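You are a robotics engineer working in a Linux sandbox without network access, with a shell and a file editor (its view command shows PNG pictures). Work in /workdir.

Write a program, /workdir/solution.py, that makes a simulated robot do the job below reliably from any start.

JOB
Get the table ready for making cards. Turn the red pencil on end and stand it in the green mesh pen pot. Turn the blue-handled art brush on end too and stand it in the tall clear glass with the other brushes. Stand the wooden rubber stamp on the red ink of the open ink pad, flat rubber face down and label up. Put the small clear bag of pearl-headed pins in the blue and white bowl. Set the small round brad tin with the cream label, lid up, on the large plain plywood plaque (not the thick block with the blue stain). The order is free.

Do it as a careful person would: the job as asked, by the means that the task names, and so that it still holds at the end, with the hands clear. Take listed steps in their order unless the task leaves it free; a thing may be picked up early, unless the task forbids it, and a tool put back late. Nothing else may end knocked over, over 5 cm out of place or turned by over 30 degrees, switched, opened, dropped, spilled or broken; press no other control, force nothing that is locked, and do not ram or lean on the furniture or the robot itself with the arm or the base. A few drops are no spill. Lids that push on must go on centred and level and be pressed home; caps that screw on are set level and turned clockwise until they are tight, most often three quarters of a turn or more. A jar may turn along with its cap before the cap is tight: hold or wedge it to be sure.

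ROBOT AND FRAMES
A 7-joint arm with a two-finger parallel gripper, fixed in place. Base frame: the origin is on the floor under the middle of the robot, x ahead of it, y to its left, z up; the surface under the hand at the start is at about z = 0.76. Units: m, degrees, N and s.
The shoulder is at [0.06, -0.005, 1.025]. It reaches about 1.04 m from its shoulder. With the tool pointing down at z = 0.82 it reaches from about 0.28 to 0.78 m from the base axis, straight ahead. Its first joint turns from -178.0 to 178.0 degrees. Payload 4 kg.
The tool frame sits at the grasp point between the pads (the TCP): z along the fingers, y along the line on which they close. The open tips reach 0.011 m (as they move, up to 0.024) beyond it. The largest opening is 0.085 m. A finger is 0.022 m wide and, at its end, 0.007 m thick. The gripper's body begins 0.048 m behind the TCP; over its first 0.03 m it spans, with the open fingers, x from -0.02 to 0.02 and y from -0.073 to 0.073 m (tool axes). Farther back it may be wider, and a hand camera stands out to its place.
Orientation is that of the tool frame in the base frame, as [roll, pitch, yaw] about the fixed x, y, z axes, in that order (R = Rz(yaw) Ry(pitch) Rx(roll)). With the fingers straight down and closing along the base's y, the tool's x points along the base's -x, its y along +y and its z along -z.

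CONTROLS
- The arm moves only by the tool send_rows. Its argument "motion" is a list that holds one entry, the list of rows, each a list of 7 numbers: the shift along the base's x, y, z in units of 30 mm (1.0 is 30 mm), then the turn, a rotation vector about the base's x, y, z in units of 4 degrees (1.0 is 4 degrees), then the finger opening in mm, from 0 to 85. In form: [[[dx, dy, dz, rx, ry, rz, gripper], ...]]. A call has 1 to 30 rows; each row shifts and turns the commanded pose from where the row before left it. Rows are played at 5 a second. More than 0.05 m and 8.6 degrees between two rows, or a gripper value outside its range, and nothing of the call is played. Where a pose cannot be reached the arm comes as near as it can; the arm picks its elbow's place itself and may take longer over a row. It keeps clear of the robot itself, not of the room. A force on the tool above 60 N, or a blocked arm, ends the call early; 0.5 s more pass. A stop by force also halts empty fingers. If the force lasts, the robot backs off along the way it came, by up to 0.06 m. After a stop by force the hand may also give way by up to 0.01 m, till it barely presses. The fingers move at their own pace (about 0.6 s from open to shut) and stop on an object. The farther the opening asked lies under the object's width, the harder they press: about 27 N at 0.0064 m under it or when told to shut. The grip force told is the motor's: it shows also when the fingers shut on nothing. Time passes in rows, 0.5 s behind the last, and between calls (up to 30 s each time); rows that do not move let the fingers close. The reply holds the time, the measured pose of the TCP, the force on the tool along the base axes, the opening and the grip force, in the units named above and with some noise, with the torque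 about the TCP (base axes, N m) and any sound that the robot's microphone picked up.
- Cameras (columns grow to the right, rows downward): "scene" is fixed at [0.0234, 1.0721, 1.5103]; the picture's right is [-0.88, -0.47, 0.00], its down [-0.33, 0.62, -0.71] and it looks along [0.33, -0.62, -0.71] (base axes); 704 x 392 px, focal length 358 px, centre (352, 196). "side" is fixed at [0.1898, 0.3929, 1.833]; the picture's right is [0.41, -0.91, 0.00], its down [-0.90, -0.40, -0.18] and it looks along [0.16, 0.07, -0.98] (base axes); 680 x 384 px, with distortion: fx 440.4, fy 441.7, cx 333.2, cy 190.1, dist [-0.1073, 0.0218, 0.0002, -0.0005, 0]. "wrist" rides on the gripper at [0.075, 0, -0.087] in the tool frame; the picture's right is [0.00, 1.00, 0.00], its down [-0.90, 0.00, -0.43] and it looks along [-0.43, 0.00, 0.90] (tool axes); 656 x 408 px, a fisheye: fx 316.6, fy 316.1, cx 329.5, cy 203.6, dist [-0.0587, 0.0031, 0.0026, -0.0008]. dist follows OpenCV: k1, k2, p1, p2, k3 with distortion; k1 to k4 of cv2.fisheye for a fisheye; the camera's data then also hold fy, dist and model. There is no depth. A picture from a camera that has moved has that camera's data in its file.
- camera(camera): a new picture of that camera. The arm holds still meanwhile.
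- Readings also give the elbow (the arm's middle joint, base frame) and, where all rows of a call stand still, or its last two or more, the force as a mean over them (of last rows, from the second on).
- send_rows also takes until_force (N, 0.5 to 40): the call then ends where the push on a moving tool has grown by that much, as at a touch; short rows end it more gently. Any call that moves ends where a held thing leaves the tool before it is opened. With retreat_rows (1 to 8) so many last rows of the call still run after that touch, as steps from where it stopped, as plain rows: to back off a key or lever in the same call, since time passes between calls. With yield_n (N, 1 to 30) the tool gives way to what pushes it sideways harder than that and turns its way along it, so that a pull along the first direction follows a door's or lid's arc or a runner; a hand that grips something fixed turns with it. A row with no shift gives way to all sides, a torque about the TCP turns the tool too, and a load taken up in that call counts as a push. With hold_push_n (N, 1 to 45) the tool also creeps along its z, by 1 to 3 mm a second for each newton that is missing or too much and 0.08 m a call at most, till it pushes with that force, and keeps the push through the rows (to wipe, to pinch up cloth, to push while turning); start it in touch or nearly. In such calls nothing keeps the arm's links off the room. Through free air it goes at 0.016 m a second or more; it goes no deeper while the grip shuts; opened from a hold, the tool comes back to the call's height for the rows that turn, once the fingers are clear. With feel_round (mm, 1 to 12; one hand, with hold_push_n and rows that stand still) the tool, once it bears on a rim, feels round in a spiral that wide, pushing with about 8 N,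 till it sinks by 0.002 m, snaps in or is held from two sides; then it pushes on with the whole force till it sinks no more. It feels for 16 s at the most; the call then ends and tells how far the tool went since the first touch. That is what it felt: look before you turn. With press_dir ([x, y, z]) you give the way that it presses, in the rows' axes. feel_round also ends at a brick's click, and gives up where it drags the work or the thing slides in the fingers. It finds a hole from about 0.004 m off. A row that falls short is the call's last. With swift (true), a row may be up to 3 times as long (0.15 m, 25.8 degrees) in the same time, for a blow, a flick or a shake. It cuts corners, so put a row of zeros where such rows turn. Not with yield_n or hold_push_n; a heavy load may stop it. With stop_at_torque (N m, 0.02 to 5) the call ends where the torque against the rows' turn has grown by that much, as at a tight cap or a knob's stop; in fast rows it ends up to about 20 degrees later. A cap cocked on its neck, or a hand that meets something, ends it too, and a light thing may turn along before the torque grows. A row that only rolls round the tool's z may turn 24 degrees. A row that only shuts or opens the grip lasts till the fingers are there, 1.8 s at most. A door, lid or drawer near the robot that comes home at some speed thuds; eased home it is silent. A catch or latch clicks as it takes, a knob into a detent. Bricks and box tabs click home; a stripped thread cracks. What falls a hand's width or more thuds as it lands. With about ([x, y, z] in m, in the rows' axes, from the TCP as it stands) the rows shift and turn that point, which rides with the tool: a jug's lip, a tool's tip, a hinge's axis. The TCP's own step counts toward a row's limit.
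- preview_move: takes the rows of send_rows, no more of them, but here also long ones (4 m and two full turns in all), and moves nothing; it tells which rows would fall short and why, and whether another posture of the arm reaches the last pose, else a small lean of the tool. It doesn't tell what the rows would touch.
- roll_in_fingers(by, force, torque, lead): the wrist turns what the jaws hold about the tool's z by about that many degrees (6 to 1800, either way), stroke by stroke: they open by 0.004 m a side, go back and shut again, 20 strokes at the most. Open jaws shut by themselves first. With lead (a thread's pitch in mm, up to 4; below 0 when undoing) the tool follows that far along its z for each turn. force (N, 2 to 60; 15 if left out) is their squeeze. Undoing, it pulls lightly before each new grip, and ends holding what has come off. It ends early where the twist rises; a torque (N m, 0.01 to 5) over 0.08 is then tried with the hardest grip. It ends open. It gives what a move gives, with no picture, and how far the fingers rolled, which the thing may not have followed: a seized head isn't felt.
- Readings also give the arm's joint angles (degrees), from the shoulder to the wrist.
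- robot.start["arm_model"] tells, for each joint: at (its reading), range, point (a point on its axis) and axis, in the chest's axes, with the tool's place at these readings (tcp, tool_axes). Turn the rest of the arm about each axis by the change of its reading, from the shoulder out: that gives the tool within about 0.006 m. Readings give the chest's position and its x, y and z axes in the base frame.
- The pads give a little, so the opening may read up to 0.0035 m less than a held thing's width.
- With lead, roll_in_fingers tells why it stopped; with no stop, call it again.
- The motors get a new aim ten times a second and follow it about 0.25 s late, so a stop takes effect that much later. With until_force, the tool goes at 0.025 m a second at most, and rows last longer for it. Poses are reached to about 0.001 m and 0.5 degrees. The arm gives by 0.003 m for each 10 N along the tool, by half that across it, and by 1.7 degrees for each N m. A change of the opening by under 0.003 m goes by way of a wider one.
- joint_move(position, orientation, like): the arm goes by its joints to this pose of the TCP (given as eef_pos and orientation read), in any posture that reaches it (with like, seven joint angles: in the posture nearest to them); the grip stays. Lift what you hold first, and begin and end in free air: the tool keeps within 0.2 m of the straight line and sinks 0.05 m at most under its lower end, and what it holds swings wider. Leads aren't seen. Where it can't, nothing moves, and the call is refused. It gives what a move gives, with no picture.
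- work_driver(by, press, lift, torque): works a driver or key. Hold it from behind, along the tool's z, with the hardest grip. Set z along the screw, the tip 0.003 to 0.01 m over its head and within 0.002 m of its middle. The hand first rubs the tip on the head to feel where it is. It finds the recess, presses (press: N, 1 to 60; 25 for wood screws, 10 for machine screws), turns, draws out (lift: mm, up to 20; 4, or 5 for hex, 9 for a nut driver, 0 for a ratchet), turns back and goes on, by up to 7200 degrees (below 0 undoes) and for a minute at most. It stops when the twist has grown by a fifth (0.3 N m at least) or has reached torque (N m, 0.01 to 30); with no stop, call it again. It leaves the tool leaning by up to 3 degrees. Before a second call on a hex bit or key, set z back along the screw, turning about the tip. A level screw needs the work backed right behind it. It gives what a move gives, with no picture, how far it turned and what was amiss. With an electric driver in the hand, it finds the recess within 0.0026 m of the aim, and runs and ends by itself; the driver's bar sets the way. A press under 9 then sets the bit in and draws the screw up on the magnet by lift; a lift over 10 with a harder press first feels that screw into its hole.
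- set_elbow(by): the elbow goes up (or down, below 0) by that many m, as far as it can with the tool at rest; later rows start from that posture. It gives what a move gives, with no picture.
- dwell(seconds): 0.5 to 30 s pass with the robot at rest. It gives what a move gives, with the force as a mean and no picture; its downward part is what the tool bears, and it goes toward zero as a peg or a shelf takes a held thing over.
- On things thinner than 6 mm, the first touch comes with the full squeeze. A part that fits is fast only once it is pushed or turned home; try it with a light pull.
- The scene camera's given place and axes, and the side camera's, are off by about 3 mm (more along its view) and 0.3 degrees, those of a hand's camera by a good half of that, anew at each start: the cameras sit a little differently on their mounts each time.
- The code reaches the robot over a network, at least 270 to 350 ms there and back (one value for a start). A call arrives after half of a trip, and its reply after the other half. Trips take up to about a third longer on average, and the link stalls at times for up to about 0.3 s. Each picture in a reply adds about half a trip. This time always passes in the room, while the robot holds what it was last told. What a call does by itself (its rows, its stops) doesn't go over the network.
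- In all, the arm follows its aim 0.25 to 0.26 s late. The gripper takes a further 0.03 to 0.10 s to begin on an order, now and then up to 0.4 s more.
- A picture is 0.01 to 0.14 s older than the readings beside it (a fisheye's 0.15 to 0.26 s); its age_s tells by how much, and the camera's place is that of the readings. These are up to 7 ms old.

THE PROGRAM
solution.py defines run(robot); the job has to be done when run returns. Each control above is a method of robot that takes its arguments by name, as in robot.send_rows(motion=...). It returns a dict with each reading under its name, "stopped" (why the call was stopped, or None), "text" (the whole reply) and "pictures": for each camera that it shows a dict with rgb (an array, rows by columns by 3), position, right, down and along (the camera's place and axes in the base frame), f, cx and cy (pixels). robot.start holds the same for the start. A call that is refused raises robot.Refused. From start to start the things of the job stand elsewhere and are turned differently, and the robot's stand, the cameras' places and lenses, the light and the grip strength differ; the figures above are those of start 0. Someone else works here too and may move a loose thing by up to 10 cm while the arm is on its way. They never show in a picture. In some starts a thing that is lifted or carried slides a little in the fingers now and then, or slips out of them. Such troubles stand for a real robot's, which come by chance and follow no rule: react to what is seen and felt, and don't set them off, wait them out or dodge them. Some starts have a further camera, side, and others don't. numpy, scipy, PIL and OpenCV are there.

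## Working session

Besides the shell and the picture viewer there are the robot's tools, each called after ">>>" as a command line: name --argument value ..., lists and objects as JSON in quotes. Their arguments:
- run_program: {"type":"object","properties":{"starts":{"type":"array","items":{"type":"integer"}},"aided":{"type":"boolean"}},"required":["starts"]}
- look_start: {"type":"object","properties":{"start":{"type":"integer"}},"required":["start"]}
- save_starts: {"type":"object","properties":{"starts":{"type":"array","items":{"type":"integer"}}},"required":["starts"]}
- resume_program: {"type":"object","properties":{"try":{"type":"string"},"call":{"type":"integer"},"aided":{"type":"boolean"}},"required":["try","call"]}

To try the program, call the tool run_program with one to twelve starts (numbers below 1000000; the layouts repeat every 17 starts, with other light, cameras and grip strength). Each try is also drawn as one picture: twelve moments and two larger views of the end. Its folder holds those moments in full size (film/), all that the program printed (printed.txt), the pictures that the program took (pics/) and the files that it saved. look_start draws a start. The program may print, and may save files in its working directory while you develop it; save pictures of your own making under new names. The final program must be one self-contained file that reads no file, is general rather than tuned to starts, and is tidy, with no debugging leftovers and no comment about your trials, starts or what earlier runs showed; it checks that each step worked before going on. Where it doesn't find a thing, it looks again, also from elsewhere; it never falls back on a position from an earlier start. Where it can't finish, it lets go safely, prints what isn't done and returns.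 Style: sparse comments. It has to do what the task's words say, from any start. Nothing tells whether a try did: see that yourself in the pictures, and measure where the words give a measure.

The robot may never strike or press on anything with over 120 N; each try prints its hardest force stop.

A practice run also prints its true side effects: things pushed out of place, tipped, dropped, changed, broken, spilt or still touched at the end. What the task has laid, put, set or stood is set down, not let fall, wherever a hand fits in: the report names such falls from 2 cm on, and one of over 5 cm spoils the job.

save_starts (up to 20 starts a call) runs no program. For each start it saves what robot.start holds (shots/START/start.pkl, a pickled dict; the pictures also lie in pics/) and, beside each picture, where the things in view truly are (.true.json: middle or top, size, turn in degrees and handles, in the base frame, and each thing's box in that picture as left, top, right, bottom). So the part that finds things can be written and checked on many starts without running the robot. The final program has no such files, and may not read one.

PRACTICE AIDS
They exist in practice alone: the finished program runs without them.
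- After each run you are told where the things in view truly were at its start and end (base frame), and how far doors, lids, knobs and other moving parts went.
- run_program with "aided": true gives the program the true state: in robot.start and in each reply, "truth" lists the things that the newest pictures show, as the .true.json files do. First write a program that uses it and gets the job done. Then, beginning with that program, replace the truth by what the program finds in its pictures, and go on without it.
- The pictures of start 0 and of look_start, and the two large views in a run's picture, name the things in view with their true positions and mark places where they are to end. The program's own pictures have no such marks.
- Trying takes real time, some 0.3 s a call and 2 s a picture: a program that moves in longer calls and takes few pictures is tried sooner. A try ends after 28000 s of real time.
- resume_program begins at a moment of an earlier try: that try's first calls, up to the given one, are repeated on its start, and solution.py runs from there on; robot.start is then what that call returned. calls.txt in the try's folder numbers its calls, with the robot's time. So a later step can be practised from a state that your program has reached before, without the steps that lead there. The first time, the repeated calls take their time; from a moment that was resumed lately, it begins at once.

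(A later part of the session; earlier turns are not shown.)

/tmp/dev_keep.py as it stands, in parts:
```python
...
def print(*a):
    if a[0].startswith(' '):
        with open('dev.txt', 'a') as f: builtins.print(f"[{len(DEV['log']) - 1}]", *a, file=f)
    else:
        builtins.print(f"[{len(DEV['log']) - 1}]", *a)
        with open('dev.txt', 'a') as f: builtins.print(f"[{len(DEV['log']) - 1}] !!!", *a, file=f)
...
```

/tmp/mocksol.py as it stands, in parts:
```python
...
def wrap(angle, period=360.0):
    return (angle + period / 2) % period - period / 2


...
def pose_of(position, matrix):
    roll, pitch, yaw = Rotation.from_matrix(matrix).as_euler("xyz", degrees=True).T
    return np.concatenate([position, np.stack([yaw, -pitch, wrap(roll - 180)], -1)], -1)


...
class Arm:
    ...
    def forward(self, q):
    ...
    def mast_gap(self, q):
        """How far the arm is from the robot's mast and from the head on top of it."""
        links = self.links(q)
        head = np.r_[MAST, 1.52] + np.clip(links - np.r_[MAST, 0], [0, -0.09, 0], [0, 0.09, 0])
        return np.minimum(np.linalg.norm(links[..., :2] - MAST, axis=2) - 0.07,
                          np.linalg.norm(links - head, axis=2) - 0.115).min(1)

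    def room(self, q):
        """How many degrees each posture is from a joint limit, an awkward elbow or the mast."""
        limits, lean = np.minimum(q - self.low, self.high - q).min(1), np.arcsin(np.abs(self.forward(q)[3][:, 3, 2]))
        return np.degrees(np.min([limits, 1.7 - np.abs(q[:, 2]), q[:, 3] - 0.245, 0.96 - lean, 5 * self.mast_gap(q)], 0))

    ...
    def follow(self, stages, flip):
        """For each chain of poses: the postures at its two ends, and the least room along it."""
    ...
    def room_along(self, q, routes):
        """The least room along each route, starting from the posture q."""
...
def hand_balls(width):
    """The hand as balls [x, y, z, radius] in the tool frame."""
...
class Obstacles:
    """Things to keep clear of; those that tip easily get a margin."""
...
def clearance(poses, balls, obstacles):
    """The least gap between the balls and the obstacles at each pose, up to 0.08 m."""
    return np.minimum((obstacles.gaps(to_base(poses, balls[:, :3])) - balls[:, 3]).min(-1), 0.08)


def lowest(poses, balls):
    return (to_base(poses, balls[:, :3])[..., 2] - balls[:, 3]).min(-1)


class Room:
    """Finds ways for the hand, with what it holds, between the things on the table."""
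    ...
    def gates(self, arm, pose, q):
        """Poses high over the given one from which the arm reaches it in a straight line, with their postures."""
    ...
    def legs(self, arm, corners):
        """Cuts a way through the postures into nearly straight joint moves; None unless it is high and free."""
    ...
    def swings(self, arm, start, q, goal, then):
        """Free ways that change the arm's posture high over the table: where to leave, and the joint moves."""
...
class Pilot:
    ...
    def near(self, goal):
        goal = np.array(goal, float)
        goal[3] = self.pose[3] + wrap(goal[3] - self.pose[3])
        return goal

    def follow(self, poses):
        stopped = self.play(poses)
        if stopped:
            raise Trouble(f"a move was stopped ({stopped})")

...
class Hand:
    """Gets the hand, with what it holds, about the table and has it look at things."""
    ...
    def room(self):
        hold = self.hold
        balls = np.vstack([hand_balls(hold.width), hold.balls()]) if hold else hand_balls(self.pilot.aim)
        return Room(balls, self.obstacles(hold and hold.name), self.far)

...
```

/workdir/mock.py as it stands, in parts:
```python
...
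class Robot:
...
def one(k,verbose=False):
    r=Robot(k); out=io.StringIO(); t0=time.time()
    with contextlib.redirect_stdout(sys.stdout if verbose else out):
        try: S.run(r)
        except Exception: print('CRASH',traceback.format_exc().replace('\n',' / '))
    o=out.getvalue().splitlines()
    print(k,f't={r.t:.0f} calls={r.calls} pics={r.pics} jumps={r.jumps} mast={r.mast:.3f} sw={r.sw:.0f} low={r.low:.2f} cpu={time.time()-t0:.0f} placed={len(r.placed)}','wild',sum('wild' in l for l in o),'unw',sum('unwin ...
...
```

```bash
cd /workdir && cat src/e_plan.py; cat mock.py; cat build.sh
```

```text
# ---------------------------------------------------------------- choosing grips and ways to set down

GRIP_STATION = {"brush": 0.069, "pencil": 0.054}
BAG_GRIP = {"bag": (0, 0.013, 0.01), "bag on its back": (0, -0.012, 0.022), "bag on its face": (0, -0.009, 0.006)}


@dataclass
class Option:
    """A chain of poses that leads from free air to a grip or a release."""
    poses: np.ndarray
    opening: float
    cost: float
    width: float = 0.0

    def __post_init__(self):
        self.poses[:, 3] = self.poses[0, 3] + wrap(self.poses[:, 3] - self.poses[0, 3])


def above(pose, back=0.045, up=0.045):
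    return shifted(pose, up * UP - back * axes(pose)[:, 2])


def approach(pose):
    return np.array([above(pose), above(pose, 0.015, 0.015), pose])


def viewpoint(camera, head, tilt):
    return pose_with(CAMERA, np.array(camera, float), head, tilt)


def viewpoints(thing, tall):
    """The places to look at a thing from close by; those from which `tall` points hide it cost more."""
    height = {"glass": 0.45, "pot": 0.34}.get(thing.name, 0.29 if thing.name in LENGTH else 0.26)
    options = []
    for back, turn, more in product((0.13, 0.19) if thing.name == "glass" else (-0.03, 0.02, 0.08, 0.14, 0.2),
                                    (0, -45, 45), (0, 0.07, 0.14)):
        head, middle = outward(thing.at) + turn, thing.at + HEIGHT[thing.name] * UP
        camera = thing.at - back * level(head) + (height + more) * UP
        tilt = 16 + np.degrees(np.arctan2(back, camera[2] - middle[2]))
        hidden = tall.gaps(line(middle, camera)).min() < 0.02
        options.append(Option(viewpoint(camera, head, tilt)[None], OPEN,
                              8 * abs(back - 0.02) + abs(turn) / 70 + 10 * more + 2 * hidden))
    return options


def grip_at(point, head, tilt, width, opening, cost):
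    """A grip whose lowest finger corner comes to the height of `point`, with the pads astride it."""
    sin, cos = np.sin(np.radians(tilt)), np.cos(np.radians(tilt))
    if width < 0.02:
        local = np.array([-0.011 * np.clip(tilt / 20, -1, 1), 0, tip_reach(width)])
        rise = (0.011 - abs(local[0])) * abs(sin)
    else:
        local = np.array([-0.004 * sin, 0, tip_reach(width) - 0.009])
        rise = 0.009 * cos + (0.011 - abs(local[0])) * abs(sin)
    pose = pose_with(local, point + rise * UP, head, tilt)
    return Option(approach(pose), opening, cost, width)


def rolling_grips(thing):
    """Grips at a steep slant, with which the hand can roll a fallen stamp toward its y."""
    width, options = np.ptp(SHAPE[thing.form][:, 0]), []
    for turn, tilt in ((90, 52), (90, 58), (-90, -32), (-90, -38)):
        pose = pose_with((tip_reach(width) - 0.002) * UP, thing.at + middle_of(thing.form), thing.yaw + turn, tilt)
        options.append(Option(approach(pose), min(OPEN, width + 0.026), 0, width))
    return options


def pinches(thing):
    """Where the pads can take a thing: point, head, width, opening, cost, and how far off the point they may be."""
    name, at, yaw = thing.name, thing.at, thing.yaw
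    if name == "stamp":
        (length, width, _), low = np.ptp(SHAPE[thing.form], axis=0), at + 2 * middle_of(thing.form) - 0.021 * UP
        return [(low, yaw + 90 * k, length, min(OPEN, length + 0.026), 1, 0.008) if k % 2 else
                (low, yaw + 90 * k, width, width + 0.026, 0, length / 2 - 0.009) for k in range(4)]
    if name == "tin":
        return [(at + 0.005 * UP, outward(at) + turn, 0.071, OPEN, abs(turn) / 60, 0) for turn in range(-90, 91, 15)]
    if name == "bag":
        ends, slope = thing.place(np.array([BAG_GRIP[thing.form], (0, 0.008, 0.003)]))
        return [(ends, yaw + 90 * k, 0.06, OPEN, 0, 0.012) if k % 2 else (slope, yaw + 90 * k, 0.043, 0.078, 3, 0.02)
                for k in range(4) if k % 2 or thing.form == name]
    return [(at + 0.001 * UP, yaw + turn, 0.008, 0.03, 0, LENGTH[name] / 2 - 0.02) for turn in (0, 180)]


def grips(thing, flat=False):
    """The ways to take a thing; `flat` ones only serve to lay it down elsewhere."""
    name, yaw = thing.name, thing.yaw
    if thing.form in ROLLED and not flat:
        return rolling_grips(thing)
    if name not in LENGTH:
        return [grip_at(point, head, tilt, width, opening, cost + abs(tilt - 15) / 40)
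                for point, head, width, opening, cost, _ in pinches(thing) for tilt in (0, 8, 15, 22, 30, 38, 46)]
    if flat:
        return [grip_at(thing.place(np.array([station, 0, 0.001])), yaw + turn, tilt, 0.008, 0.03,
                        20 * abs(station - 0.01) + tilt / 30)
                for station in (-0.035, -0.01, 0.01, 0.035) for turn in (0, 180) for tilt in (0, 20, 35)]
    ends, best = ((1,), 55) if name == "brush" else ((1, -1), 48)
    return [grip_at(thing.place(np.array([end * GRIP_STATION[name], 0, 0.001])), yaw + 90 + 90 * end, best + more,
                    0.008, 0.03, abs(more) / 10 + 0.2 * (end > 0)) for end in ends for more in (-6, -3, 0, 4)]


def cramped_grips(thing):
    """Grips off the middle, high up and at any slant, to get a thing out of a tight spot."""
    rises = (0,) if thing.name in LENGTH else (0, 0.012)
    return [grip_at(point + off * level(head) + rise * UP, head, tilt, width, min(opening, width + 0.018),
                    cost / 3 + 0.5 * abs(off) / (play or 1) + 60 * rise + abs(tilt - 15) / 80)
            for point, head, width, opening, cost, play in pinches(thing)
            for off, rise, tilt in product(np.unique(np.linspace(-play, play, 7)), rises, range(-30, 60, 8))]


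def upright(ahead, lean, top):
    """A rod's frame: on end with its end `top` up, leaning by the level vector `lean` (radians)."""
    x = top * unit(UP + lean)
    y = unit(np.cross(x, level(ahead)))
    return np.column_stack([x, y, np.cross(x, y)])


def top_end(hold):
    return 1.0 if hold.matrix[0, 0] + hold.matrix[2, 0] < 0 else -1.0


def foot_of(hold):
    return np.array([-top_end(hold) * LENGTH[hold.name] / 2, 0, HEIGHT[hold.name] / 2])


def free_side(glass):
    """The level direction in which the mouth of the glass is farthest from the brushes in it."""
    standing = glass.contents[glass.contents[:, 2] > 0.13]
    if not len(standing):
        return -level(outward(glass.at))
    sides = level(np.arange(0, 360, 10.0))
    gaps = np.linalg.norm(0.018 * sides[:, None, :2] - standing[:, :2], axis=2)
    return sides[np.argmax(gaps.min(1) + 0.3 * gaps.mean(1))]


def standings(hold, holder):
    """The ways to stand a held rod in its holder, where it ends leaning lightly toward the rim.

    The hand turns about the rod on the way down, so that it can end beside what stands there already.
    """
    top, foot, options = top_end(hold), foot_of(hold), []
    glass = holder.name == "glass"
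    free, height = free_side(holder), HEIGHT[holder.name]
    for turn in range(-120, 121, 8):
        first, last = outward(holder.at) + np.clip(turn, -48, 48), outward(holder.at) + turn
        side, offset, lean = (free, 0.006, 0.09) if glass else (level(last), 0.021, 0.1)
        stages = ((0.006, height + 0.028, first, 0), (0.006, 0.55 * height, last, 0),
                  (offset, FLOOR[holder.name], last, lean))
        mouth, inside, down = (hold.pose_for(foot, holder.at + out * side + z * UP, upright(ahead, slope * side, top))
                               for out, z, ahead, slope in stages)
        entries = [0.1 * UP, *(0.05 * level(first + np.array([180, 90, -90])))] if glass else [0.01 * UP]
        for entry in entries:
            porch = shifted(mouth, entry)
            gate = shifted(porch, -(0.06 if glass else 0.04) * level(first))
            options.append(Option(np.array([gate, porch, mouth, inside, down]), hold.width + 0.016,
                                  abs(turn) / 160 + 3 * entry[2]))
    return options


def settings(hold, spot, yaws, cost=0.0, tips=(0,)):
    """The ways to set a held thing down level at a spot, or tipped by a few degrees about the jaws' line."""
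    options = []
    for yaw in yaws:
        for tip in tips:
            pose = hold.pose_for(np.zeros(3), spot, spin(yaw))
            pose = pose_with(hold.at, spot + abs(tip) * 0.0004 * UP, pose[3], pose[4] + tip, pose[5])
            hover = shifted(above(pose, 0.02, 0.055), -0.03 * (hold.name != "bag") * level(pose[3]))
            options.append(Option(np.array([hover, above(pose, 0.003, 0.02), pose]), min(OPEN, hold.width + 0.016),
                                  cost + abs(tip) / 20 + abs(wrap(pose[3] - outward(spot))) / 120))
    return options


def placings(hold, target):
    if hold.name in LENGTH:
        return standings(hold, target)
    spot = target.at + FLOOR[target.name] * UP
    if hold.name == "stamp":
        return [option for skew in (0, -6, 6, -12, 12)
                for option in settings(hold, spot, target.yaw + skew + np.array([0, 180]), abs(skew) / 8)]
    ahead = outward(spot) - bearing(hold.matrix[0])
    return settings(hold, spot, ahead + np.arange(-75, 76, 15), tips=(0, -12, 12, 24) if hold.name == "bag" else (0,))
import os,sys,time,pickle,traceback,io,contextlib
import numpy as np
from layouts import layout
src=''.join(open(os.environ.get('SRC','src')+'/'+f).read() for f in ['a_geometry.py','b_view.py','c_things.py','c_eyes.py','d_pilot.py','e_plan.py','f_job.py'])+'\nimport sys\ndef dev_start(job): job.pilot.robot.job=job\n'
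open('/tmp/mocksol.py','w').write(src); sys.path.insert(0,'/tmp'); import mocksol as S
from mocksol import *
np.set_printoptions(suppress=True,precision=3,linewidth=200)
def world(s):
    rng=np.random.default_rng(s); L=layout(s)
    W={n:Thing(n,np.array([v[0],v[1],TABLE]),v[2]) for n,v in L.items()}
    edge=W['tin'].at[0]-.415
    if s>=17:
        for n in W:
            if n=='tin': continue
            for k in range(200):
                t=replace(W[n],at=W[n].at+np.r_[rng.uniform(-.06,.06,2),0],yaw=rng.uniform(-180,180))
                o=cKDTree(np.vstack([W[m].points() for m in W if m!=n])[:,:2])
                if o.query(t.points()[:,:2])[0].min()>.02 and t.at[0]>edge+.02 and np.linalg.norm(t.at[:2]-SHOULDER[:2])<(.91 if n=='bowl' else .86): W[n]=t;break
    W['glass'].contents=np.vstack([line(a,b) for a,b in (([.009,.002,.014],[.031,.01,.238]),([.006,.008,.014],[.021,.025,.238]),([-.012,-.007,.014],[-.015,.037,.234]))])@spin(W['glass'].yaw).T
    return W,edge
class MView:
    def __init__(s,pose): s.pose=pose; s.position=to_base(pose,CAMERA[None])[0]
    def behind(s,p): return s
class MEyes(S.Eyes):
    def look(s): s.robot.pics+=1; return MView(s.pilot.pose)
    def get(s,n):
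        r=s.robot
        if n not in r.W or r.rng.random()<r.blind: return None
        return replace(r.W[n],at=r.W[n].at+np.r_[r.rng.normal(0,.001,2),0],contents=np.zeros((0,3)))
    def find(s,n,v,far):
        t=s.get(n)
        if t: s.keep(t)
        return t is not None
    def locate(s,n,v,anew=False):
        t=s.get(n); return t if t and np.abs(t.at-s.things[n].at).max()<.13 else None
    def calibrate(s,v): pass
    def chart(s,v): s.unfit=1
    def bare(s,t):
        p=t.points(); return p[:,0].min()>s.robot.edge+.02 and p[:,0].max()<s.robot.edge+.4 and p[:,1].min()>-.2 and p[:,1].max()<.8
    def hidden(s,n,v): return False
    def rests_on(s,n): return n in s.robot.placed
    def shows_inside(s,n,v):
        ok=n in s.robot.placed
        if ok and n in LENGTH: s.things.pop(n,None)
        return ok
S.Eyes=MEyes
S.regripped=lambda view,hold: hold
S.brushes_in=lambda views,glass: CUR[0].W['glass'].contents
CUR=[None]
TROUBLE=float(os.environ.get('TROUBLE',0)); GW=[0]; FALL=int(os.environ.get('FALL',0))
def simik(arm,p,R,q):
    for i in range(14):
        pos,M,pts,d=arm.forward(q[None]); e=np.r_[p-pos[0],.3*Rotation.from_matrix(R@M[0].T).as_rotvec()]
        if np.linalg.norm(e)<.0005: return q
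        J=np.concatenate([np.cross(d,pos[:,None]-pts),.3*d],2)[0].T; free=np.ones(7)
        for k in range(3):
            Jf=J*free; st=Jf.T@np.linalg.solve(Jf@Jf.T+1e-4*np.eye(6),e)
            bad=((q>=arm.high-1e-6)&(st>0))|((q<=arm.low+1e-6)&(st<0))
            if not bad.any(): break
            free[bad]=0
        q=np.clip(q+np.clip(st,-.2,.2),arm.low,arm.high)
    return q if np.linalg.norm(e)<.003 else None
HEAD=line([-.056,.08,1.52],[-.056,.26,1.52],.02)
def body(arm,q):
    _,_,pts,d=arm.forward(q[None]); x=pts[0]; L=np.vstack([line(x[1],x[3],.03),line(x[3],x[5],.03)])
    return np.linalg.norm(L[:,:2]-[-.056,.17],axis=1).min()-.07, np.linalg.norm(L[:,None]-HEAD,axis=2).min()-.11, np.degrees(np.arcsin(abs(d[0,3,2]))), x[3,2]
class Robot:
    class Refused(Exception): pass
    def __init__(s,k):
        s.start=pickle.load(open(f'shots/{k%17}/start.pkl','rb')); s.W,s.edge=world(k); s.arm=Arm(s.start); s.q=np.radians(s.start['joint angles']); s.w=OPEN
        s.rng=np.random.default_rng(k); s.blind=TROUBLE*.08; s.placed=set(); s.held=None; s.events=[]; s.least=1; CUR[0]=s
        s.mast=1;s.sw=0;s.low=9;s.pics=0;s.t=0;s.calls=0;s.jumps=0;s.prev=0
        p,R,_,_=s.arm.forward(s.q[None]); s.p,s.R=p[0],R[0]
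    def reply(s,stopped=None,ok=True):
        s.calls+=1;s.t+=.8
        return dict(text='' if ok else 'out of reach',eef_pos=s.p.copy(),orientation=Rotation.from_matrix(s.R).as_euler('xyz',degrees=True),grip_width=s.w,ft_force=[0,0,0],stopped=stopped,**{'joint angles':np.degrees(s.q)})
    def track(s,rows,real=False):
        p,R,q=s.p,s.R,s.q
        for r in rows:
            r=np.array(r); n=int(max(1,np.linalg.norm(r[:3])/1.7,np.linalg.norm(r[3:6])/2.2)+.99)
            for i in range(n):
                p2=p+r[:3]*.03/n; R2=Rotation.from_rotvec(r[3:6]*4/n,degrees=True).as_matrix()@R
                q2=simik(s.arm,p2,R2,q)
                if q2 is None: return p,R,q,False
                m,h,sw,low=body(s.arm,q2)
                if h<0 and h<body(s.arm,q)[1]:
                    if real: s.events.append('HEAD')
                    return p,R,q,False
                if real and os.environ.get("V"): print("   q",np.degrees(q2).round(),round(m,3),pose_of(p2,R2))
                if real: s.mast=min(s.mast,m); s.sw=max(s.sw,sw); s.low=min(s.low,low)
                p,R,q=p2,R2,q2
        return p,R,q,True
    def preview_move(s,motion):
        assert len(motion[0])<=30; s.t+=.3; s.prev+=1
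        return dict(text='ok' if s.track(motion[0])[3] else 'would fall short')
    def send_rows(s,motion,until_force=None):
        rows=motion[0]; stopped=None; assert len(rows)<=30
        assert all(np.linalg.norm(r[:3])<1.67 and np.linalg.norm(r[3:6])<2.15 for r in rows),rows
        if until_force and np.linalg.norm(rows[0][:3])*.03<.00125 and len(rows)>4: rows=rows[:len(rows)//3]; stopped='the force on the tool changed'
        s.p,s.R,s.q,ok=s.track(rows,True); s.t+=.2*len(rows)
        w=rows[-1][6]/1000; pose=pose_of(s.p,s.R)
        if w==0 and s.w>0 and not s.held:
            s.w=0
            for n in PLACE:
                if n in s.W and np.linalg.norm(s.W[n].points()-s.p,axis=1).min()<.03:
                    s.w=GW[0]; s.held=Hold.taking(s.W.pop(n),pose,s.w); s.placed.discard(n); break
        elif w>0 or not s.held: s.w=w
        moving=np.abs(np.array(rows)[:,:3]).sum()>1
        slip=s.held and moving and (s.rng.random()<TROUBLE*.06 or FALL and s.held.name=='stamp' and not s.events)
        if s.held and (w>0 or slip):
            h=s.held
            if h.form in ROLLED and h.frame(pose)[1][2,2]<.6: h=h.rolled(); s.events.append('rolled')
            p,M=h.frame(pose); n=h.name; form=h.form; s.held=None; T=s.W[PLACE[n]]
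            if not slip and n in('stamp','tin') and (M[2,2]<.98 or p[2]>TABLE+.03): s.events.append(f'BAD RELEASE {p} {M[2]}')
            if slip and n=='bag': form=s.rng.choice(list(BAG_LIES)); s.events.append(str(form))
            if slip and n=='stamp': form=s.rng.choice(['stamp',*ROLLED]); M=spin(s.rng.uniform(0,360)); s.events.append(str(form))
            if slip: s.w=0; stopped='the held thing left'; s.events.append('slip '+n)
            inside=np.linalg.norm((p-T.at)[:2])<.04
            if inside and form not in ROLLED: s.placed.add(n)
            if not (inside and n in LENGTH): s.W[n]=Thing(str(form),np.r_[p[:2],TABLE+inside*FLOOR[T.name]],bearing(M[:,0]))
        if moving and s.rng.random()<TROUBLE*.03:
            n=min(s.W,key=lambda n:np.linalg.norm(s.W[n].at-s.p))
            if n not in s.placed and not any(PLACE[m]==n for m in s.placed):
                t=replace(s.W[n],at=s.W[n].at+.07*level(s.rng.uniform(0,360)))
                o=cKDTree(np.vstack([s.W[m].points() for m in s.W if m!=n])[:,:2])
                if o.query(t.points()[:,:2])[0].min()>.02 and t.at[0]>s.edge+.02: s.W[n]=t; s.events.append('move '+n)
        return s.reply(stopped,ok)
    def joint_move(s,position,orientation,like):
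        R=Rotation.from_euler('xyz',orientation,degrees=True).as_matrix(); q,room=s.arm.solve(pose_of(position,R)[None],np.radians(like)[None],12)
        if room[0]==-90: raise s.Refused('no')
        s.p,s.R,s.q=np.array(position),R,q[0]; s.t+=4; s.jumps+=1; return s.reply()
    def camera(s,camera): pass
take=S.Job.take
def tk(self,name,grip): GW[0]=grip.width; take(self,name,grip)
S.Job.take=tk
def one(k,verbose=False):
    r=Robot(k); out=io.StringIO(); t0=time.time()
    with contextlib.redirect_stdout(sys.stdout if verbose else out):
        try: S.run(r)
        except Exception: print('CRASH',traceback.format_exc().replace('\n',' / '))
    o=out.getvalue().splitlines()
    print(k,f't={r.t:.0f} calls={r.calls} pics={r.pics} jumps={r.jumps} mast={r.mast:.3f} sw={r.sw:.0f} low={r.low:.2f} cpu={time.time()-t0:.0f} placed={len(r.placed)}','wild',sum('wild' in l for l in o),'unw',sum('unwind' in l for l in o),[l.split()[1] for l in o if l.startswith('   shift')],[l.split()[1][:2]+l.split()[-2] for l in o if l.startswith('   grip')],r.events,[l[:600] for l in o if l[0]!=' ' and not l.startswith('All')],flush=True)
if __name__=='__main__':
    a=sys.argv[1:]
    if len(a)==1: one(int(a[0]),True)
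    else:
        from multiprocessing import Pool
        Pool(2).map(one,range(int(a[0]),int(a[1])),1)
#!/bin/bash
# build.sh dev | final
cd /workdir
F="src/a_geometry.py src/b_view.py src/c_things.py src/c_eyes.py src/d_pilot.py src/e_plan.py src/f_job.py"
if [ "$1" = dev ]; then cat $F src/x_dev.py > solution.py; else cat $F | grep -v '# dev$' > solution.py; fi
python3 -c "import solution" && wc -l solution.py && date
```

```bash
cd /workdir && export OMP_NUM_THREADS=1 OPENBLAS_NUM_THREADS=1 && cat > t80.py <<'EOF'
import mock, numpy as np
from mock import S
gs=S.Hand.go_straight
def g(self,goal,then,least=2.0):
    pilot=self.pilot
    routes=self.room().routes(pilot.pose,pilot.near(goal))
    info=''
    if routes:
        wholes=[route+[np.r_[p[:3],route[-1][3]+S.wrap(p[3]-route[-1][3]),p[4:]] for p in then] for route in routes]
        info=pilot.arm.room_along(pilot.q,wholes).round()
    q=np.degrees(pilot.q).round(); p=pilot.pose.copy()
    r=gs(self,goal,then,least)
    if not r: print('   NO straight',least,p,goal,q,len(routes),info)
    return r
S.Hand.go_straight=g
mock.one(16,True)
EOF
python3 t80.py 2>&1 | cut -c1-260 | head -80
```

```text
     refresh stamp ([0.562, 0.019, 0.76, -49.0], 1.0, 1.0, 1.0, 1.5)
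   grip stamp [  0.559   0.022   0.793 -49.     22.      0.   ] 2.9 None
     refresh stamp ([0.562, 0.018, 0.76, -49.0], 1.0, 1.0, 1.0, 1.1)
     refresh stamp ([0.561, 0.019, 0.76, -49.0], 1.0, 1.0, 1.0, 1.9)
     refresh stamp ([0.562, 0.017, 0.76, -49.0], 1.0, 1.0, 1.0, 2.1)
     width stamp 0.032 [0 0 0] tilt 22.0
   way [ 0.802  0.074  0.807 20.    22.     0.   ] 0.44 [-16.  55. -40.  66.  35.  48.  -4.]
     refresh pad ([0.806, 0.077, 0.76, 20.0], 1.0, 1.0, 1.0, 2.2)
     refresh pad ([0.808, 0.075, 0.76, 20.0], 1.0, 1.0, 1.0, 2.4)
     feel: the force on the tool changed [0.    0.    0.013] [0 0 0]
     landed stamp -0.0009375000000000355
     refresh pad ([0.807, 0.075, 0.76, 20.0], 1.0, 1.0, 1.0, 1.3)
     refresh pad ([0.808, 0.077, 0.76, 20.0], 1.0, 1.0, 1.0, 2.8)
     refresh stamp ([0.807, 0.075, 0.774, 20.0], 1.0, 1.0, 1.0, 1.1)
     refresh tin ([0.657, 0.272, 0.76, -138.0], 1.0, 1.0, 1.0, 1.5)
   grip tin [ 0.656  0.271  0.783 24.483 15.     0.   ] 0.0 None
     refresh tin ([0.655, 0.272, 0.76, -138.0], 1.0, 1.0, 1.0, 1.6)
     refresh tin ([0.656, 0.271, 0.76, -138.0], 1.0, 1.0, 1.0, 2.0)
     refresh tin ([0.656, 0.27, 0.76, -138.0], 1.0, 1.0, 1.0, 0.7)
     width tin 0.071 [0 0 0] tilt 15.0
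   way [ 0.331  0.499  0.792 61.471 15.     0.   ] 0.0 [ 34.  40. -43. 100.  44.  41. -37.]
     refresh plaque ([0.332, 0.499, 0.76, -9.0], 1.0, 1.0, 1.0, 0.7)
     refresh plaque ([0.331, 0.499, 0.76, -9.0], 1.0, 1.0, 1.0, 1.1)
     feel: the force on the tool changed [0.    0.    0.013] [0 0 0]
     landed tin -0.0009375000000000355
     refresh plaque ([0.331, 0.498, 0.76, -9.0], 1.0, 1.0, 1.0, 0.6)
     refresh plaque ([0.332, 0.5, 0.76, -9.0], 1.0, 1.0, 1.0, 1.9)
     refresh tin ([0.333, 0.499, 0.769, -101.012], 1.0, 1.0, 1.0, 2.0)
     refresh bag ([0.454, 0.269, 0.76, -48.0], 1.0, 1.0, 1.0, 3.4)
   grip bag [ 0.462  0.277  0.791 42.    15.     0.   ] 1.98 None
     refresh bag ([0.454, 0.267, 0.76, -48.0], 1.0, 1.0, 1.0, 2.1)
     refresh bag ([0.457, 0.267, 0.76, -48.0], 1.0, 1.0, 1.0, 2.5)
     refresh bag ([0.454, 0.268, 0.76, -48.0], 1.0, 1.0, 1.0, 2.8)
     width bag 0.06 [0 0 0] tilt 15.0
   way [ 0.458  0.703  0.82  60.444 27.     0.   ] 2.01 [ 47.  63. -42.  47.  47.  54. -20.]
     refresh bowl ([0.457, 0.699, 0.76, -38.0], 1.0, 1.0, 1.0, 0.7)
     refresh bowl ([0.457, 0.699, 0.76, -38.0], 1.0, 1.0, 1.0, 0.6)
     feel: the force on the tool changed [0.    0.    0.013] [0 0 0]
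     landed bag -0.0009375000000000355
     refresh bowl ([0.459, 0.699, 0.76, -38.0], 1.0, 1.0, 1.0, 1.3)
     refresh bowl ([0.459, 0.699, 0.76, -38.0], 1.0, 1.0, 1.0, 0.7)
   NO straight 2.0 [ 0.464 -0.162  1.095 35.541 39.429  0.   ] [ 0.399 -0.057  1.096 -9.459 48.347  0.   ] [-44.  10.   6. 100. -43.  72.  99.] 85 [-12. -12.  -6. -19. -13.  -6. -19. -19. -19. -11. -19. -19. -13. -13.  -6. -19. -19. -20. -14. -13.  -6. -19. -1
 -90. -90. -90. -90. -90. -90. -90. -90. -90. -90. -90. -90. -90. -90. -90. -90. -90. -90. -90. -90. -90. -90. -90. -90. -90. -90. -90. -90. -90. -90. -90. -90. -90. -90. -90. -90. -90. -90. -90.
 -90. -90. -90. -90. -90. -90. -90.]
   NO straight -90 [ 0.464 -0.162  1.095 35.541 39.429  0.   ] [ 0.399 -0.057  1.096 -9.459 48.347  0.   ] [-44.  10.   6. 100. -43.  72.  99.] 85 [-12. -12.  -6. -19. -13.  -6. -19. -19. -19. -11. -19. -19. -13. -13.  -6. -19. -19. -20. -14. -13.  -6. -19. -1
 -90. -90. -90. -90. -90. -90. -90. -90. -90. -90. -90. -90. -90. -90. -90. -90. -90. -90. -90. -90. -90. -90. -90. -90. -90. -90. -90. -90. -90. -90. -90. -90. -90. -90. -90. -90. -90. -90. -90.
 -90. -90. -90. -90. -90. -90. -90.]
brush: the arm finds no clear way
   NO straight 2.0 [ 0.464 -0.162  1.095 35.541 39.429  0.   ] [ 0.389 -0.055  1.165 -9.459 43.181  0.   ] [-44.  10.   6. 100. -43.  72.  99.] 85 [-14. -13.  -6. -19. -13.  -6. -19. -18. -20. -14. -18. -19. -15. -13.  -6. -18. -18. -20. -15. -10.  -6. -20. -1
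 -90. -90. -90. -90. -90. -90. -90. -90. -90. -90. -90. -90. -90. -90. -90. -90. -90. -90. -90. -90. -90. -90. -90. -90. -90. -90. -90. -90. -90. -90. -90. -90. -90. -90. -90. -90. -90. -90. -90.
 -90. -90. -90. -90. -90. -90. -90.]
   NO straight -90 [ 0.464 -0.162  1.095 35.541 39.429  0.   ] [ 0.389 -0.055  1.165 -9.459 43.181  0.   ] [-44.  10.   6. 100. -43.  72.  99.] 85 [-14. -13.  -6. -19. -13.  -6. -19. -18. -20. -14. -18. -19. -15. -13.  -6. -18. -18. -20. -15. -10.  -6. -20. -1
 -90. -90. -90. -90. -90. -90. -90. -90. -90. -90. -90. -90. -90. -90. -90. -90. -90. -90. -90. -90. -90. -90. -90. -90. -90. -90. -90. -90. -90. -90. -90. -90. -90. -90. -90. -90. -90. -90. -90.
 -90. -90. -90. -90. -90. -90. -90.]
brush: the arm finds no clear way
   NO straight 2.0 [ 0.464 -0.162  1.095 35.541 39.429  0.   ] [ 0.399 -0.057  1.096 -9.459 48.347  0.   ] [-44.  10.   6. 100. -43.  72.  99.] 85 [-12. -12.  -6. -18. -13.  -6. -19. -19. -19. -12. -19. -19. -14. -13.  -6. -19. -19. -20. -15. -13.  -6. -20. -1
 -90. -90. -90. -90. -90. -90. -90. -90. -90. -90. -90. -90. -90. -90. -90. -90. -90. -90. -90. -90. -90. -90. -90. -90. -90. -90. -90. -90. -90. -90. -90. -90. -90. -90. -90. -90. -90. -90. -90.
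 -90. -90. -90. -90. -90. -90. -90.]
   NO straight -90 [ 0.464 -0.162  1.095 35.541 39.429  0.   ] [ 0.399 -0.057  1.096 -9.459 48.347  0.   ] [-44.  10.   6. 100. -43.  72.  99.] 85 [-12. -12.  -6. -18. -13.  -6. -19. -19. -19. -12. -19. -19. -14. -13.  -6. -19. -19. -20. -15. -13.  -6. -20. -1
 -90. -90. -90. -90. -90. -90. -90. -90. -90. -90. -90. -90. -90. -90. -90. -90. -90. -90. -90. -90. -90. -90. -90. -90. -90. -90. -90. -90. -90. -90. -90. -90. -90. -90. -90. -90. -90. -90. -90.
 -90. -90. -90. -90. -90. -90. -90.]
brush: the arm finds no clear way
     tight 9.0
     tight 9.0
   NO straight 2.0 [ 0.464 -0.162  1.095 35.541 39.429  0.   ] [ 0.389 -0.055  1.165 -9.459 43.181  0.   ] [-46.  10.   4. 100. -42.  72.  99.] 85 [-16. -15.  -6. -18. -15.  -6. -18. -19. -20. -12. -19. -19. -13. -15.  -6. -17. -18. -19. -13. -12.  -6. -18. -1
 -90. -90. -90. -90. -90. -90. -90. -90. -90. -90. -90. -90. -90. -90. -90. -90. -90. -90. -90. -90. -90. -90. -90. -90. -90. -90. -90. -90. -90. -90. -90. -90. -90. -90. -90. -90. -90. -90. -90.
 -90. -90. -90. -90. -90. -90. -90.]
   NO straight -90 [ 0.464 -0.162  1.095 35.541 39.429  0.   ] [ 0.389 -0.055  1.165 -9.459 43.181  0.   ] [-46.  10.   4. 100. -42.  72.  99.] 85 [-16. -15.  -6. -18. -15.  -6. -18. -19. -20. -12. -19. -19. -13. -15.  -6. -17. -18. -19. -13. -12.  -6. -18. -1
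 -90. -90. -90. -90. -90. -90. -90. -90. -90. -90. -90. -90. -90. -90. -90. -90. -90. -90. -90. -90. -90. -90. -90. -90. -90. -90. -90. -90. -90. -90. -90. -90. -90. -90. -90. -90. -90. -90. -90.
 -90. -90. -90. -90. -90. -90. -90.]
brush: the arm finds no clear way
   NO straight 2.0 [ 0.464 -0.162  1.095 35.541 39.429  0.   ] [ 0.399 -0.057  1.096 -9.459 48.347  0.   ] [-45.  10.   4. 100. -42.  72.  99.] 85 [-14. -13.  -6. -20. -14.  -6. -19. -19. -19. -10. -18. -20. -12. -14.  -6. -18. -19. -20. -12. -15.  -6. -18. -1
 -90. -90. -90. -90. -90. -90. -90. -90. -90. -90. -90. -90. -90. -90. -90. -90. -90. -90. -90. -90. -90. -90. -90. -90. -90. -90. -90. -90. -90. -90. -90. -90. -90. -90. -90. -90. -90. -90. -90.
 -90. -90. -90. -90. -90. -90. -90.]
   NO straight -90 [ 0.464 -0.162  1.095 35.541 39.429  0.   ] [ 0.399 -0.057  1.096 -9.459 48.347  0.   ] [-45.  10.   4. 100. -42.  72.  99.] 85 [-14. -13.  -6. -20. -14.  -6. -19. -19. -19. -10. -18. -20. -12. -14.  -6. -18. -19. -20. -12. -15.  -6. -18. -1
 -90. -90. -90. -90. -90. -90. -90. -90. -90. -90. -90. -90. -90. -90. -90. -90. -90. -90. -90. -90. -90. -90. -90. -90. -90. -90. -90. -90. -90. -90. -90. -90. -90. -90. -90. -90. -90. -90. -90.
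 -90. -90. -90. -90. -90. -90. -90.]
brush: the arm finds no clear way
   NO straight 2.0 [ 0.464 -0.162  1.095 35.541 39.429  0.   ] [ 0.389 -0.055  1.165 -9.459 43.181  0.   ] [-45.  10.   4. 100. -43.  72.  99.] 85 [-15. -15.  -6. -19. -15.  -6. -18. -19. -20. -13. -19. -19. -13. -14.  -6. -18. -18. -18. -13. -11.  -6. -18. -1
 -90. -90. -90. -90. -90. -90. -90. -90. -90. -90. -90. -90. -90. -90. -90. -90. -90. -90. -90. -90. -90. -90. -90. -90. -90. -90. -90. -90. -90. -90. -90. -90. -90. -90. -90. -90. -90. -90. -90.
```

```bash
cd /workdir && export OMP_NUM_THREADS=1 OPENBLAS_NUM_THREADS=1 && cat > t81.py <<'EOF'
import mock, numpy as np
from mock import S
r=mock.Robot(16); arm=r.arm
goal=np.array([0.399,-0.057,1.096,-9.459,48.347,0])
for flip in (False,True):
    f,l,room=arm.follow([goal[None]],flip); print(flip,np.degrees(f).round(),room,arm.mast_gap(f))
q=np.radians([-44.,10,6,100,-43,72,99]); start=np.array([0.464,-0.162,1.095,35.541,39.429,0])
W=r.W
room=S.Room(S.hand_balls(S.OPEN),S.Obstacles(W.values()),0.81)
print(W['glass'].at)
print([ (p.round(2),np.degrees(qq).round()) for p,qq in room.gates(arm,start,q)])
f,l,ro=arm.follow([goal[None]],False)
print([ (p.round(2),np.degrees(qq).round()) for p,qq in room.gates(arm,goal,f[0])])
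print(len(list(room.swings(arm,start,q,goal,[]))))
EOF
python3 t81.py 2>&1 | cut -c1-900 | head -80
```

```text
False [[-10. -26.   0. 135.  -1.  23.   1.]] [8.774] [0.031]
True [[ -32.  -27.  -11.  135.  151.  -26. -149.]] [4.156] [0.015]
[ 0.571 -0.084  0.76 ]
[(array([ 0.37, -0.12,  1.1 , 35.54, 39.43,  0.  ]), array([-49.,  -2.,   9., 113., -41.,  76., 106.])), (array([ 0.37, -0.12,  1.16, 35.54, 39.43,  0.  ]), array([-48.,  -4.,   9., 102., -39.,  85.,  97.])), (array([ 0.37, -0.12,  1.24, 35.54, 39.43,  0.  ]), array([-48.,  -4.,   9.,  88., -39.,  96.,  88.])), (array([ 0.46, -0.16,  1.1 , 35.54, 39.43,  0.  ]), array([-44.,  10.,   6., 100., -43.,  72.,  99.])), (array([ 0.46, -0.16,  1.16, 35.54, 39.43,  0.  ]), array([-44.,   8.,   6.,  90., -41.,  81.,  91.])), (array([ 0.46, -0.16,  1.24, 35.54, 39.43,  0.  ]), array([-43.,   8.,   6.,  76., -40.,  92.,  82.]))]
[(array([ 0.2 , -0.02,  1.1 , -9.46, 48.35,  0.  ]), array([-10., -66.,   1., 136.,  -0.,  61.,   1.])), (array([ 0.2 , -0.02,  1.16, -9.46, 48.35,  0.  ]), array([-10., -61.,   1., 125.,  -0.,  68.,   1.])), (array([ 0.3 , -0.04,  1.1 , -9.46, 48.35,  0.  ]), array([-10., -46.,   0., 139.,  -1.,  39.,   1.])), (array([ 0.3 , -0.04,  1.16, -9.46, 48.35,  0.  ]), array([-10., -45.,   0., 127.,  -1.,  50.,   1.])), (array([ 0.3 , -0.04,  1.24, -9.46, 48.35,  0.  ]), array([-10., -42.,   0., 112.,  -1.,  62.,   1.])), (array([ 0.4 , -0.06,  1.1 , -9.46, 48.35,  0.  ]), array([-10., -26.,   0., 135.,  -1.,  23.,   1.])), (array([ 0.4 , -0.06,  1.16, -9.46, 48.35,  0.  ]), array([-10., -28.,   0., 124.,  -1.,  36.,   1.])), (array([ 0.4 , -0.06,  1.24, -9.46, 48.35,  0.  ]), array([-10., -28.,   0., 109.,  -1.,  51.,   1.]))]
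0
```

```bash
cd /workdir && export OMP_NUM_THREADS=1 OPENBLAS_NUM_THREADS=1 && cat >> t81.py <<'EOF'
postures=np.linspace(q,f[0],31); poses=S.pose_of(*arm.forward(postures)[:2])
print(arm.mast_gap(postures).round(3)); print(S.clearance(poses,room.balls,room.obstacles).round(3)); print(S.lowest(poses,room.balls).round(2))
chains=[arm.follow([np.array([p]) for p in (goal,)],flip) for flip in (False,True)]
print([c[2] for c in chains])
print(room.legs(arm,[q,f[0]]))
EOF
python3 t81.py 2>&1 | cut -c1-900 | tail -12
```

```text
False [[-10. -26.   0. 135.  -1.  23.   1.]] [8.774] [0.031]
True [[ -32.  -27.  -11.  135.  151.  -26. -149.]] [4.156] [0.015]
[ 0.571 -0.084  0.76 ]
[(array([ 0.37, -0.12,  1.1 , 35.54, 39.43,  0.  ]), array([-49.,  -2.,   9., 113., -41.,  76., 106.])), (array([ 0.37, -0.12,  1.16, 35.54, 39.43,  0.  ]), array([-48.,  -4.,   9., 102., -39.,  85.,  97.])), (array([ 0.37, -0.12,  1.24, 35.54, 39.43,  0.  ]), array([-48.,  -4.,   9.,  88., -39.,  96.,  88.])), (array([ 0.46, -0.16,  1.1 , 35.54, 39.43,  0.  ]), array([-44.,  10.,   6., 100., -43.,  72.,  99.])), (array([ 0.46, -0.16,  1.16, 35.54, 39.43,  0.  ]), array([-44.,   8.,   6.,  90., -41.,  81.,  91.])), (array([ 0.46, -0.16,  1.24, 35.54, 39.43,  0.  ]), array([-43.,   8.,   6.,  76., -40.,  92.,  82.]))]
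[(array([ 0.2 , -0.02,  1.1 , -9.46, 48.35,  0.  ]), array([-10., -66.,   1., 136.,  -0.,  61.,   1.])), (array([ 0.2 , -0.02,  1.16, -9.46, 48.35,  0.  ]), array([-10., -61.,   1., 125.,  -0.,  68.,   1.])), (array([ 0.3 , -0.04,  1.1 , -9.46, 48.35,  0.  ]), array([-10., -46.,   0., 139.,  -1.,  39.,   1.])), (array([ 0.3 , -0.04,  1.16, -9.46, 48.35,  0.  ]), array([-10., -45.,   0., 127.,  -1.,  50.,   1.])), (array([ 0.3 , -0.04,  1.24, -9.46, 48.35,  0.  ]), array([-10., -42.,   0., 112.,  -1.,  62.,   1.])), (array([ 0.4 , -0.06,  1.1 , -9.46, 48.35,  0.  ]), array([-10., -26.,   0., 135.,  -1.,  23.,   1.])), (array([ 0.4 , -0.06,  1.16, -9.46, 48.35,  0.  ]), array([-10., -28.,   0., 124.,  -1.,  36.,   1.])), (array([ 0.4 , -0.06,  1.24, -9.46, 48.35,  0.  ]), array([-10., -28.,   0., 109.,  -1.,  51.,   1.]))]
0
[ 0.113  0.105  0.096  0.088  0.08   0.071  0.063  0.055  0.047  0.039  0.032  0.025  0.018  0.012  0.006  0.    -0.004 -0.008 -0.011 -0.013 -0.014 -0.014 -0.012 -0.01  -0.006 -0.002  0.003  0.009
  0.016  0.023  0.031]
[0.08 0.08 0.08 0.08 0.08 0.08 0.08 0.08 0.08 0.08 0.08 0.08 0.08 0.08 0.08 0.08 0.08 0.08 0.08 0.08 0.08 0.08 0.08 0.08 0.08 0.08 0.08 0.08 0.08 0.08 0.08]
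[1.08 1.08 1.07 1.07 1.07 1.06 1.06 1.06 1.06 1.06 1.06 1.06 1.06 1.05 1.05 1.05 1.05 1.05 1.05 1.05 1.06 1.06 1.06 1.06 1.06 1.07 1.07 1.07 1.07 1.08 1.08]
[array([8.774]), array([4.156])]
None
```

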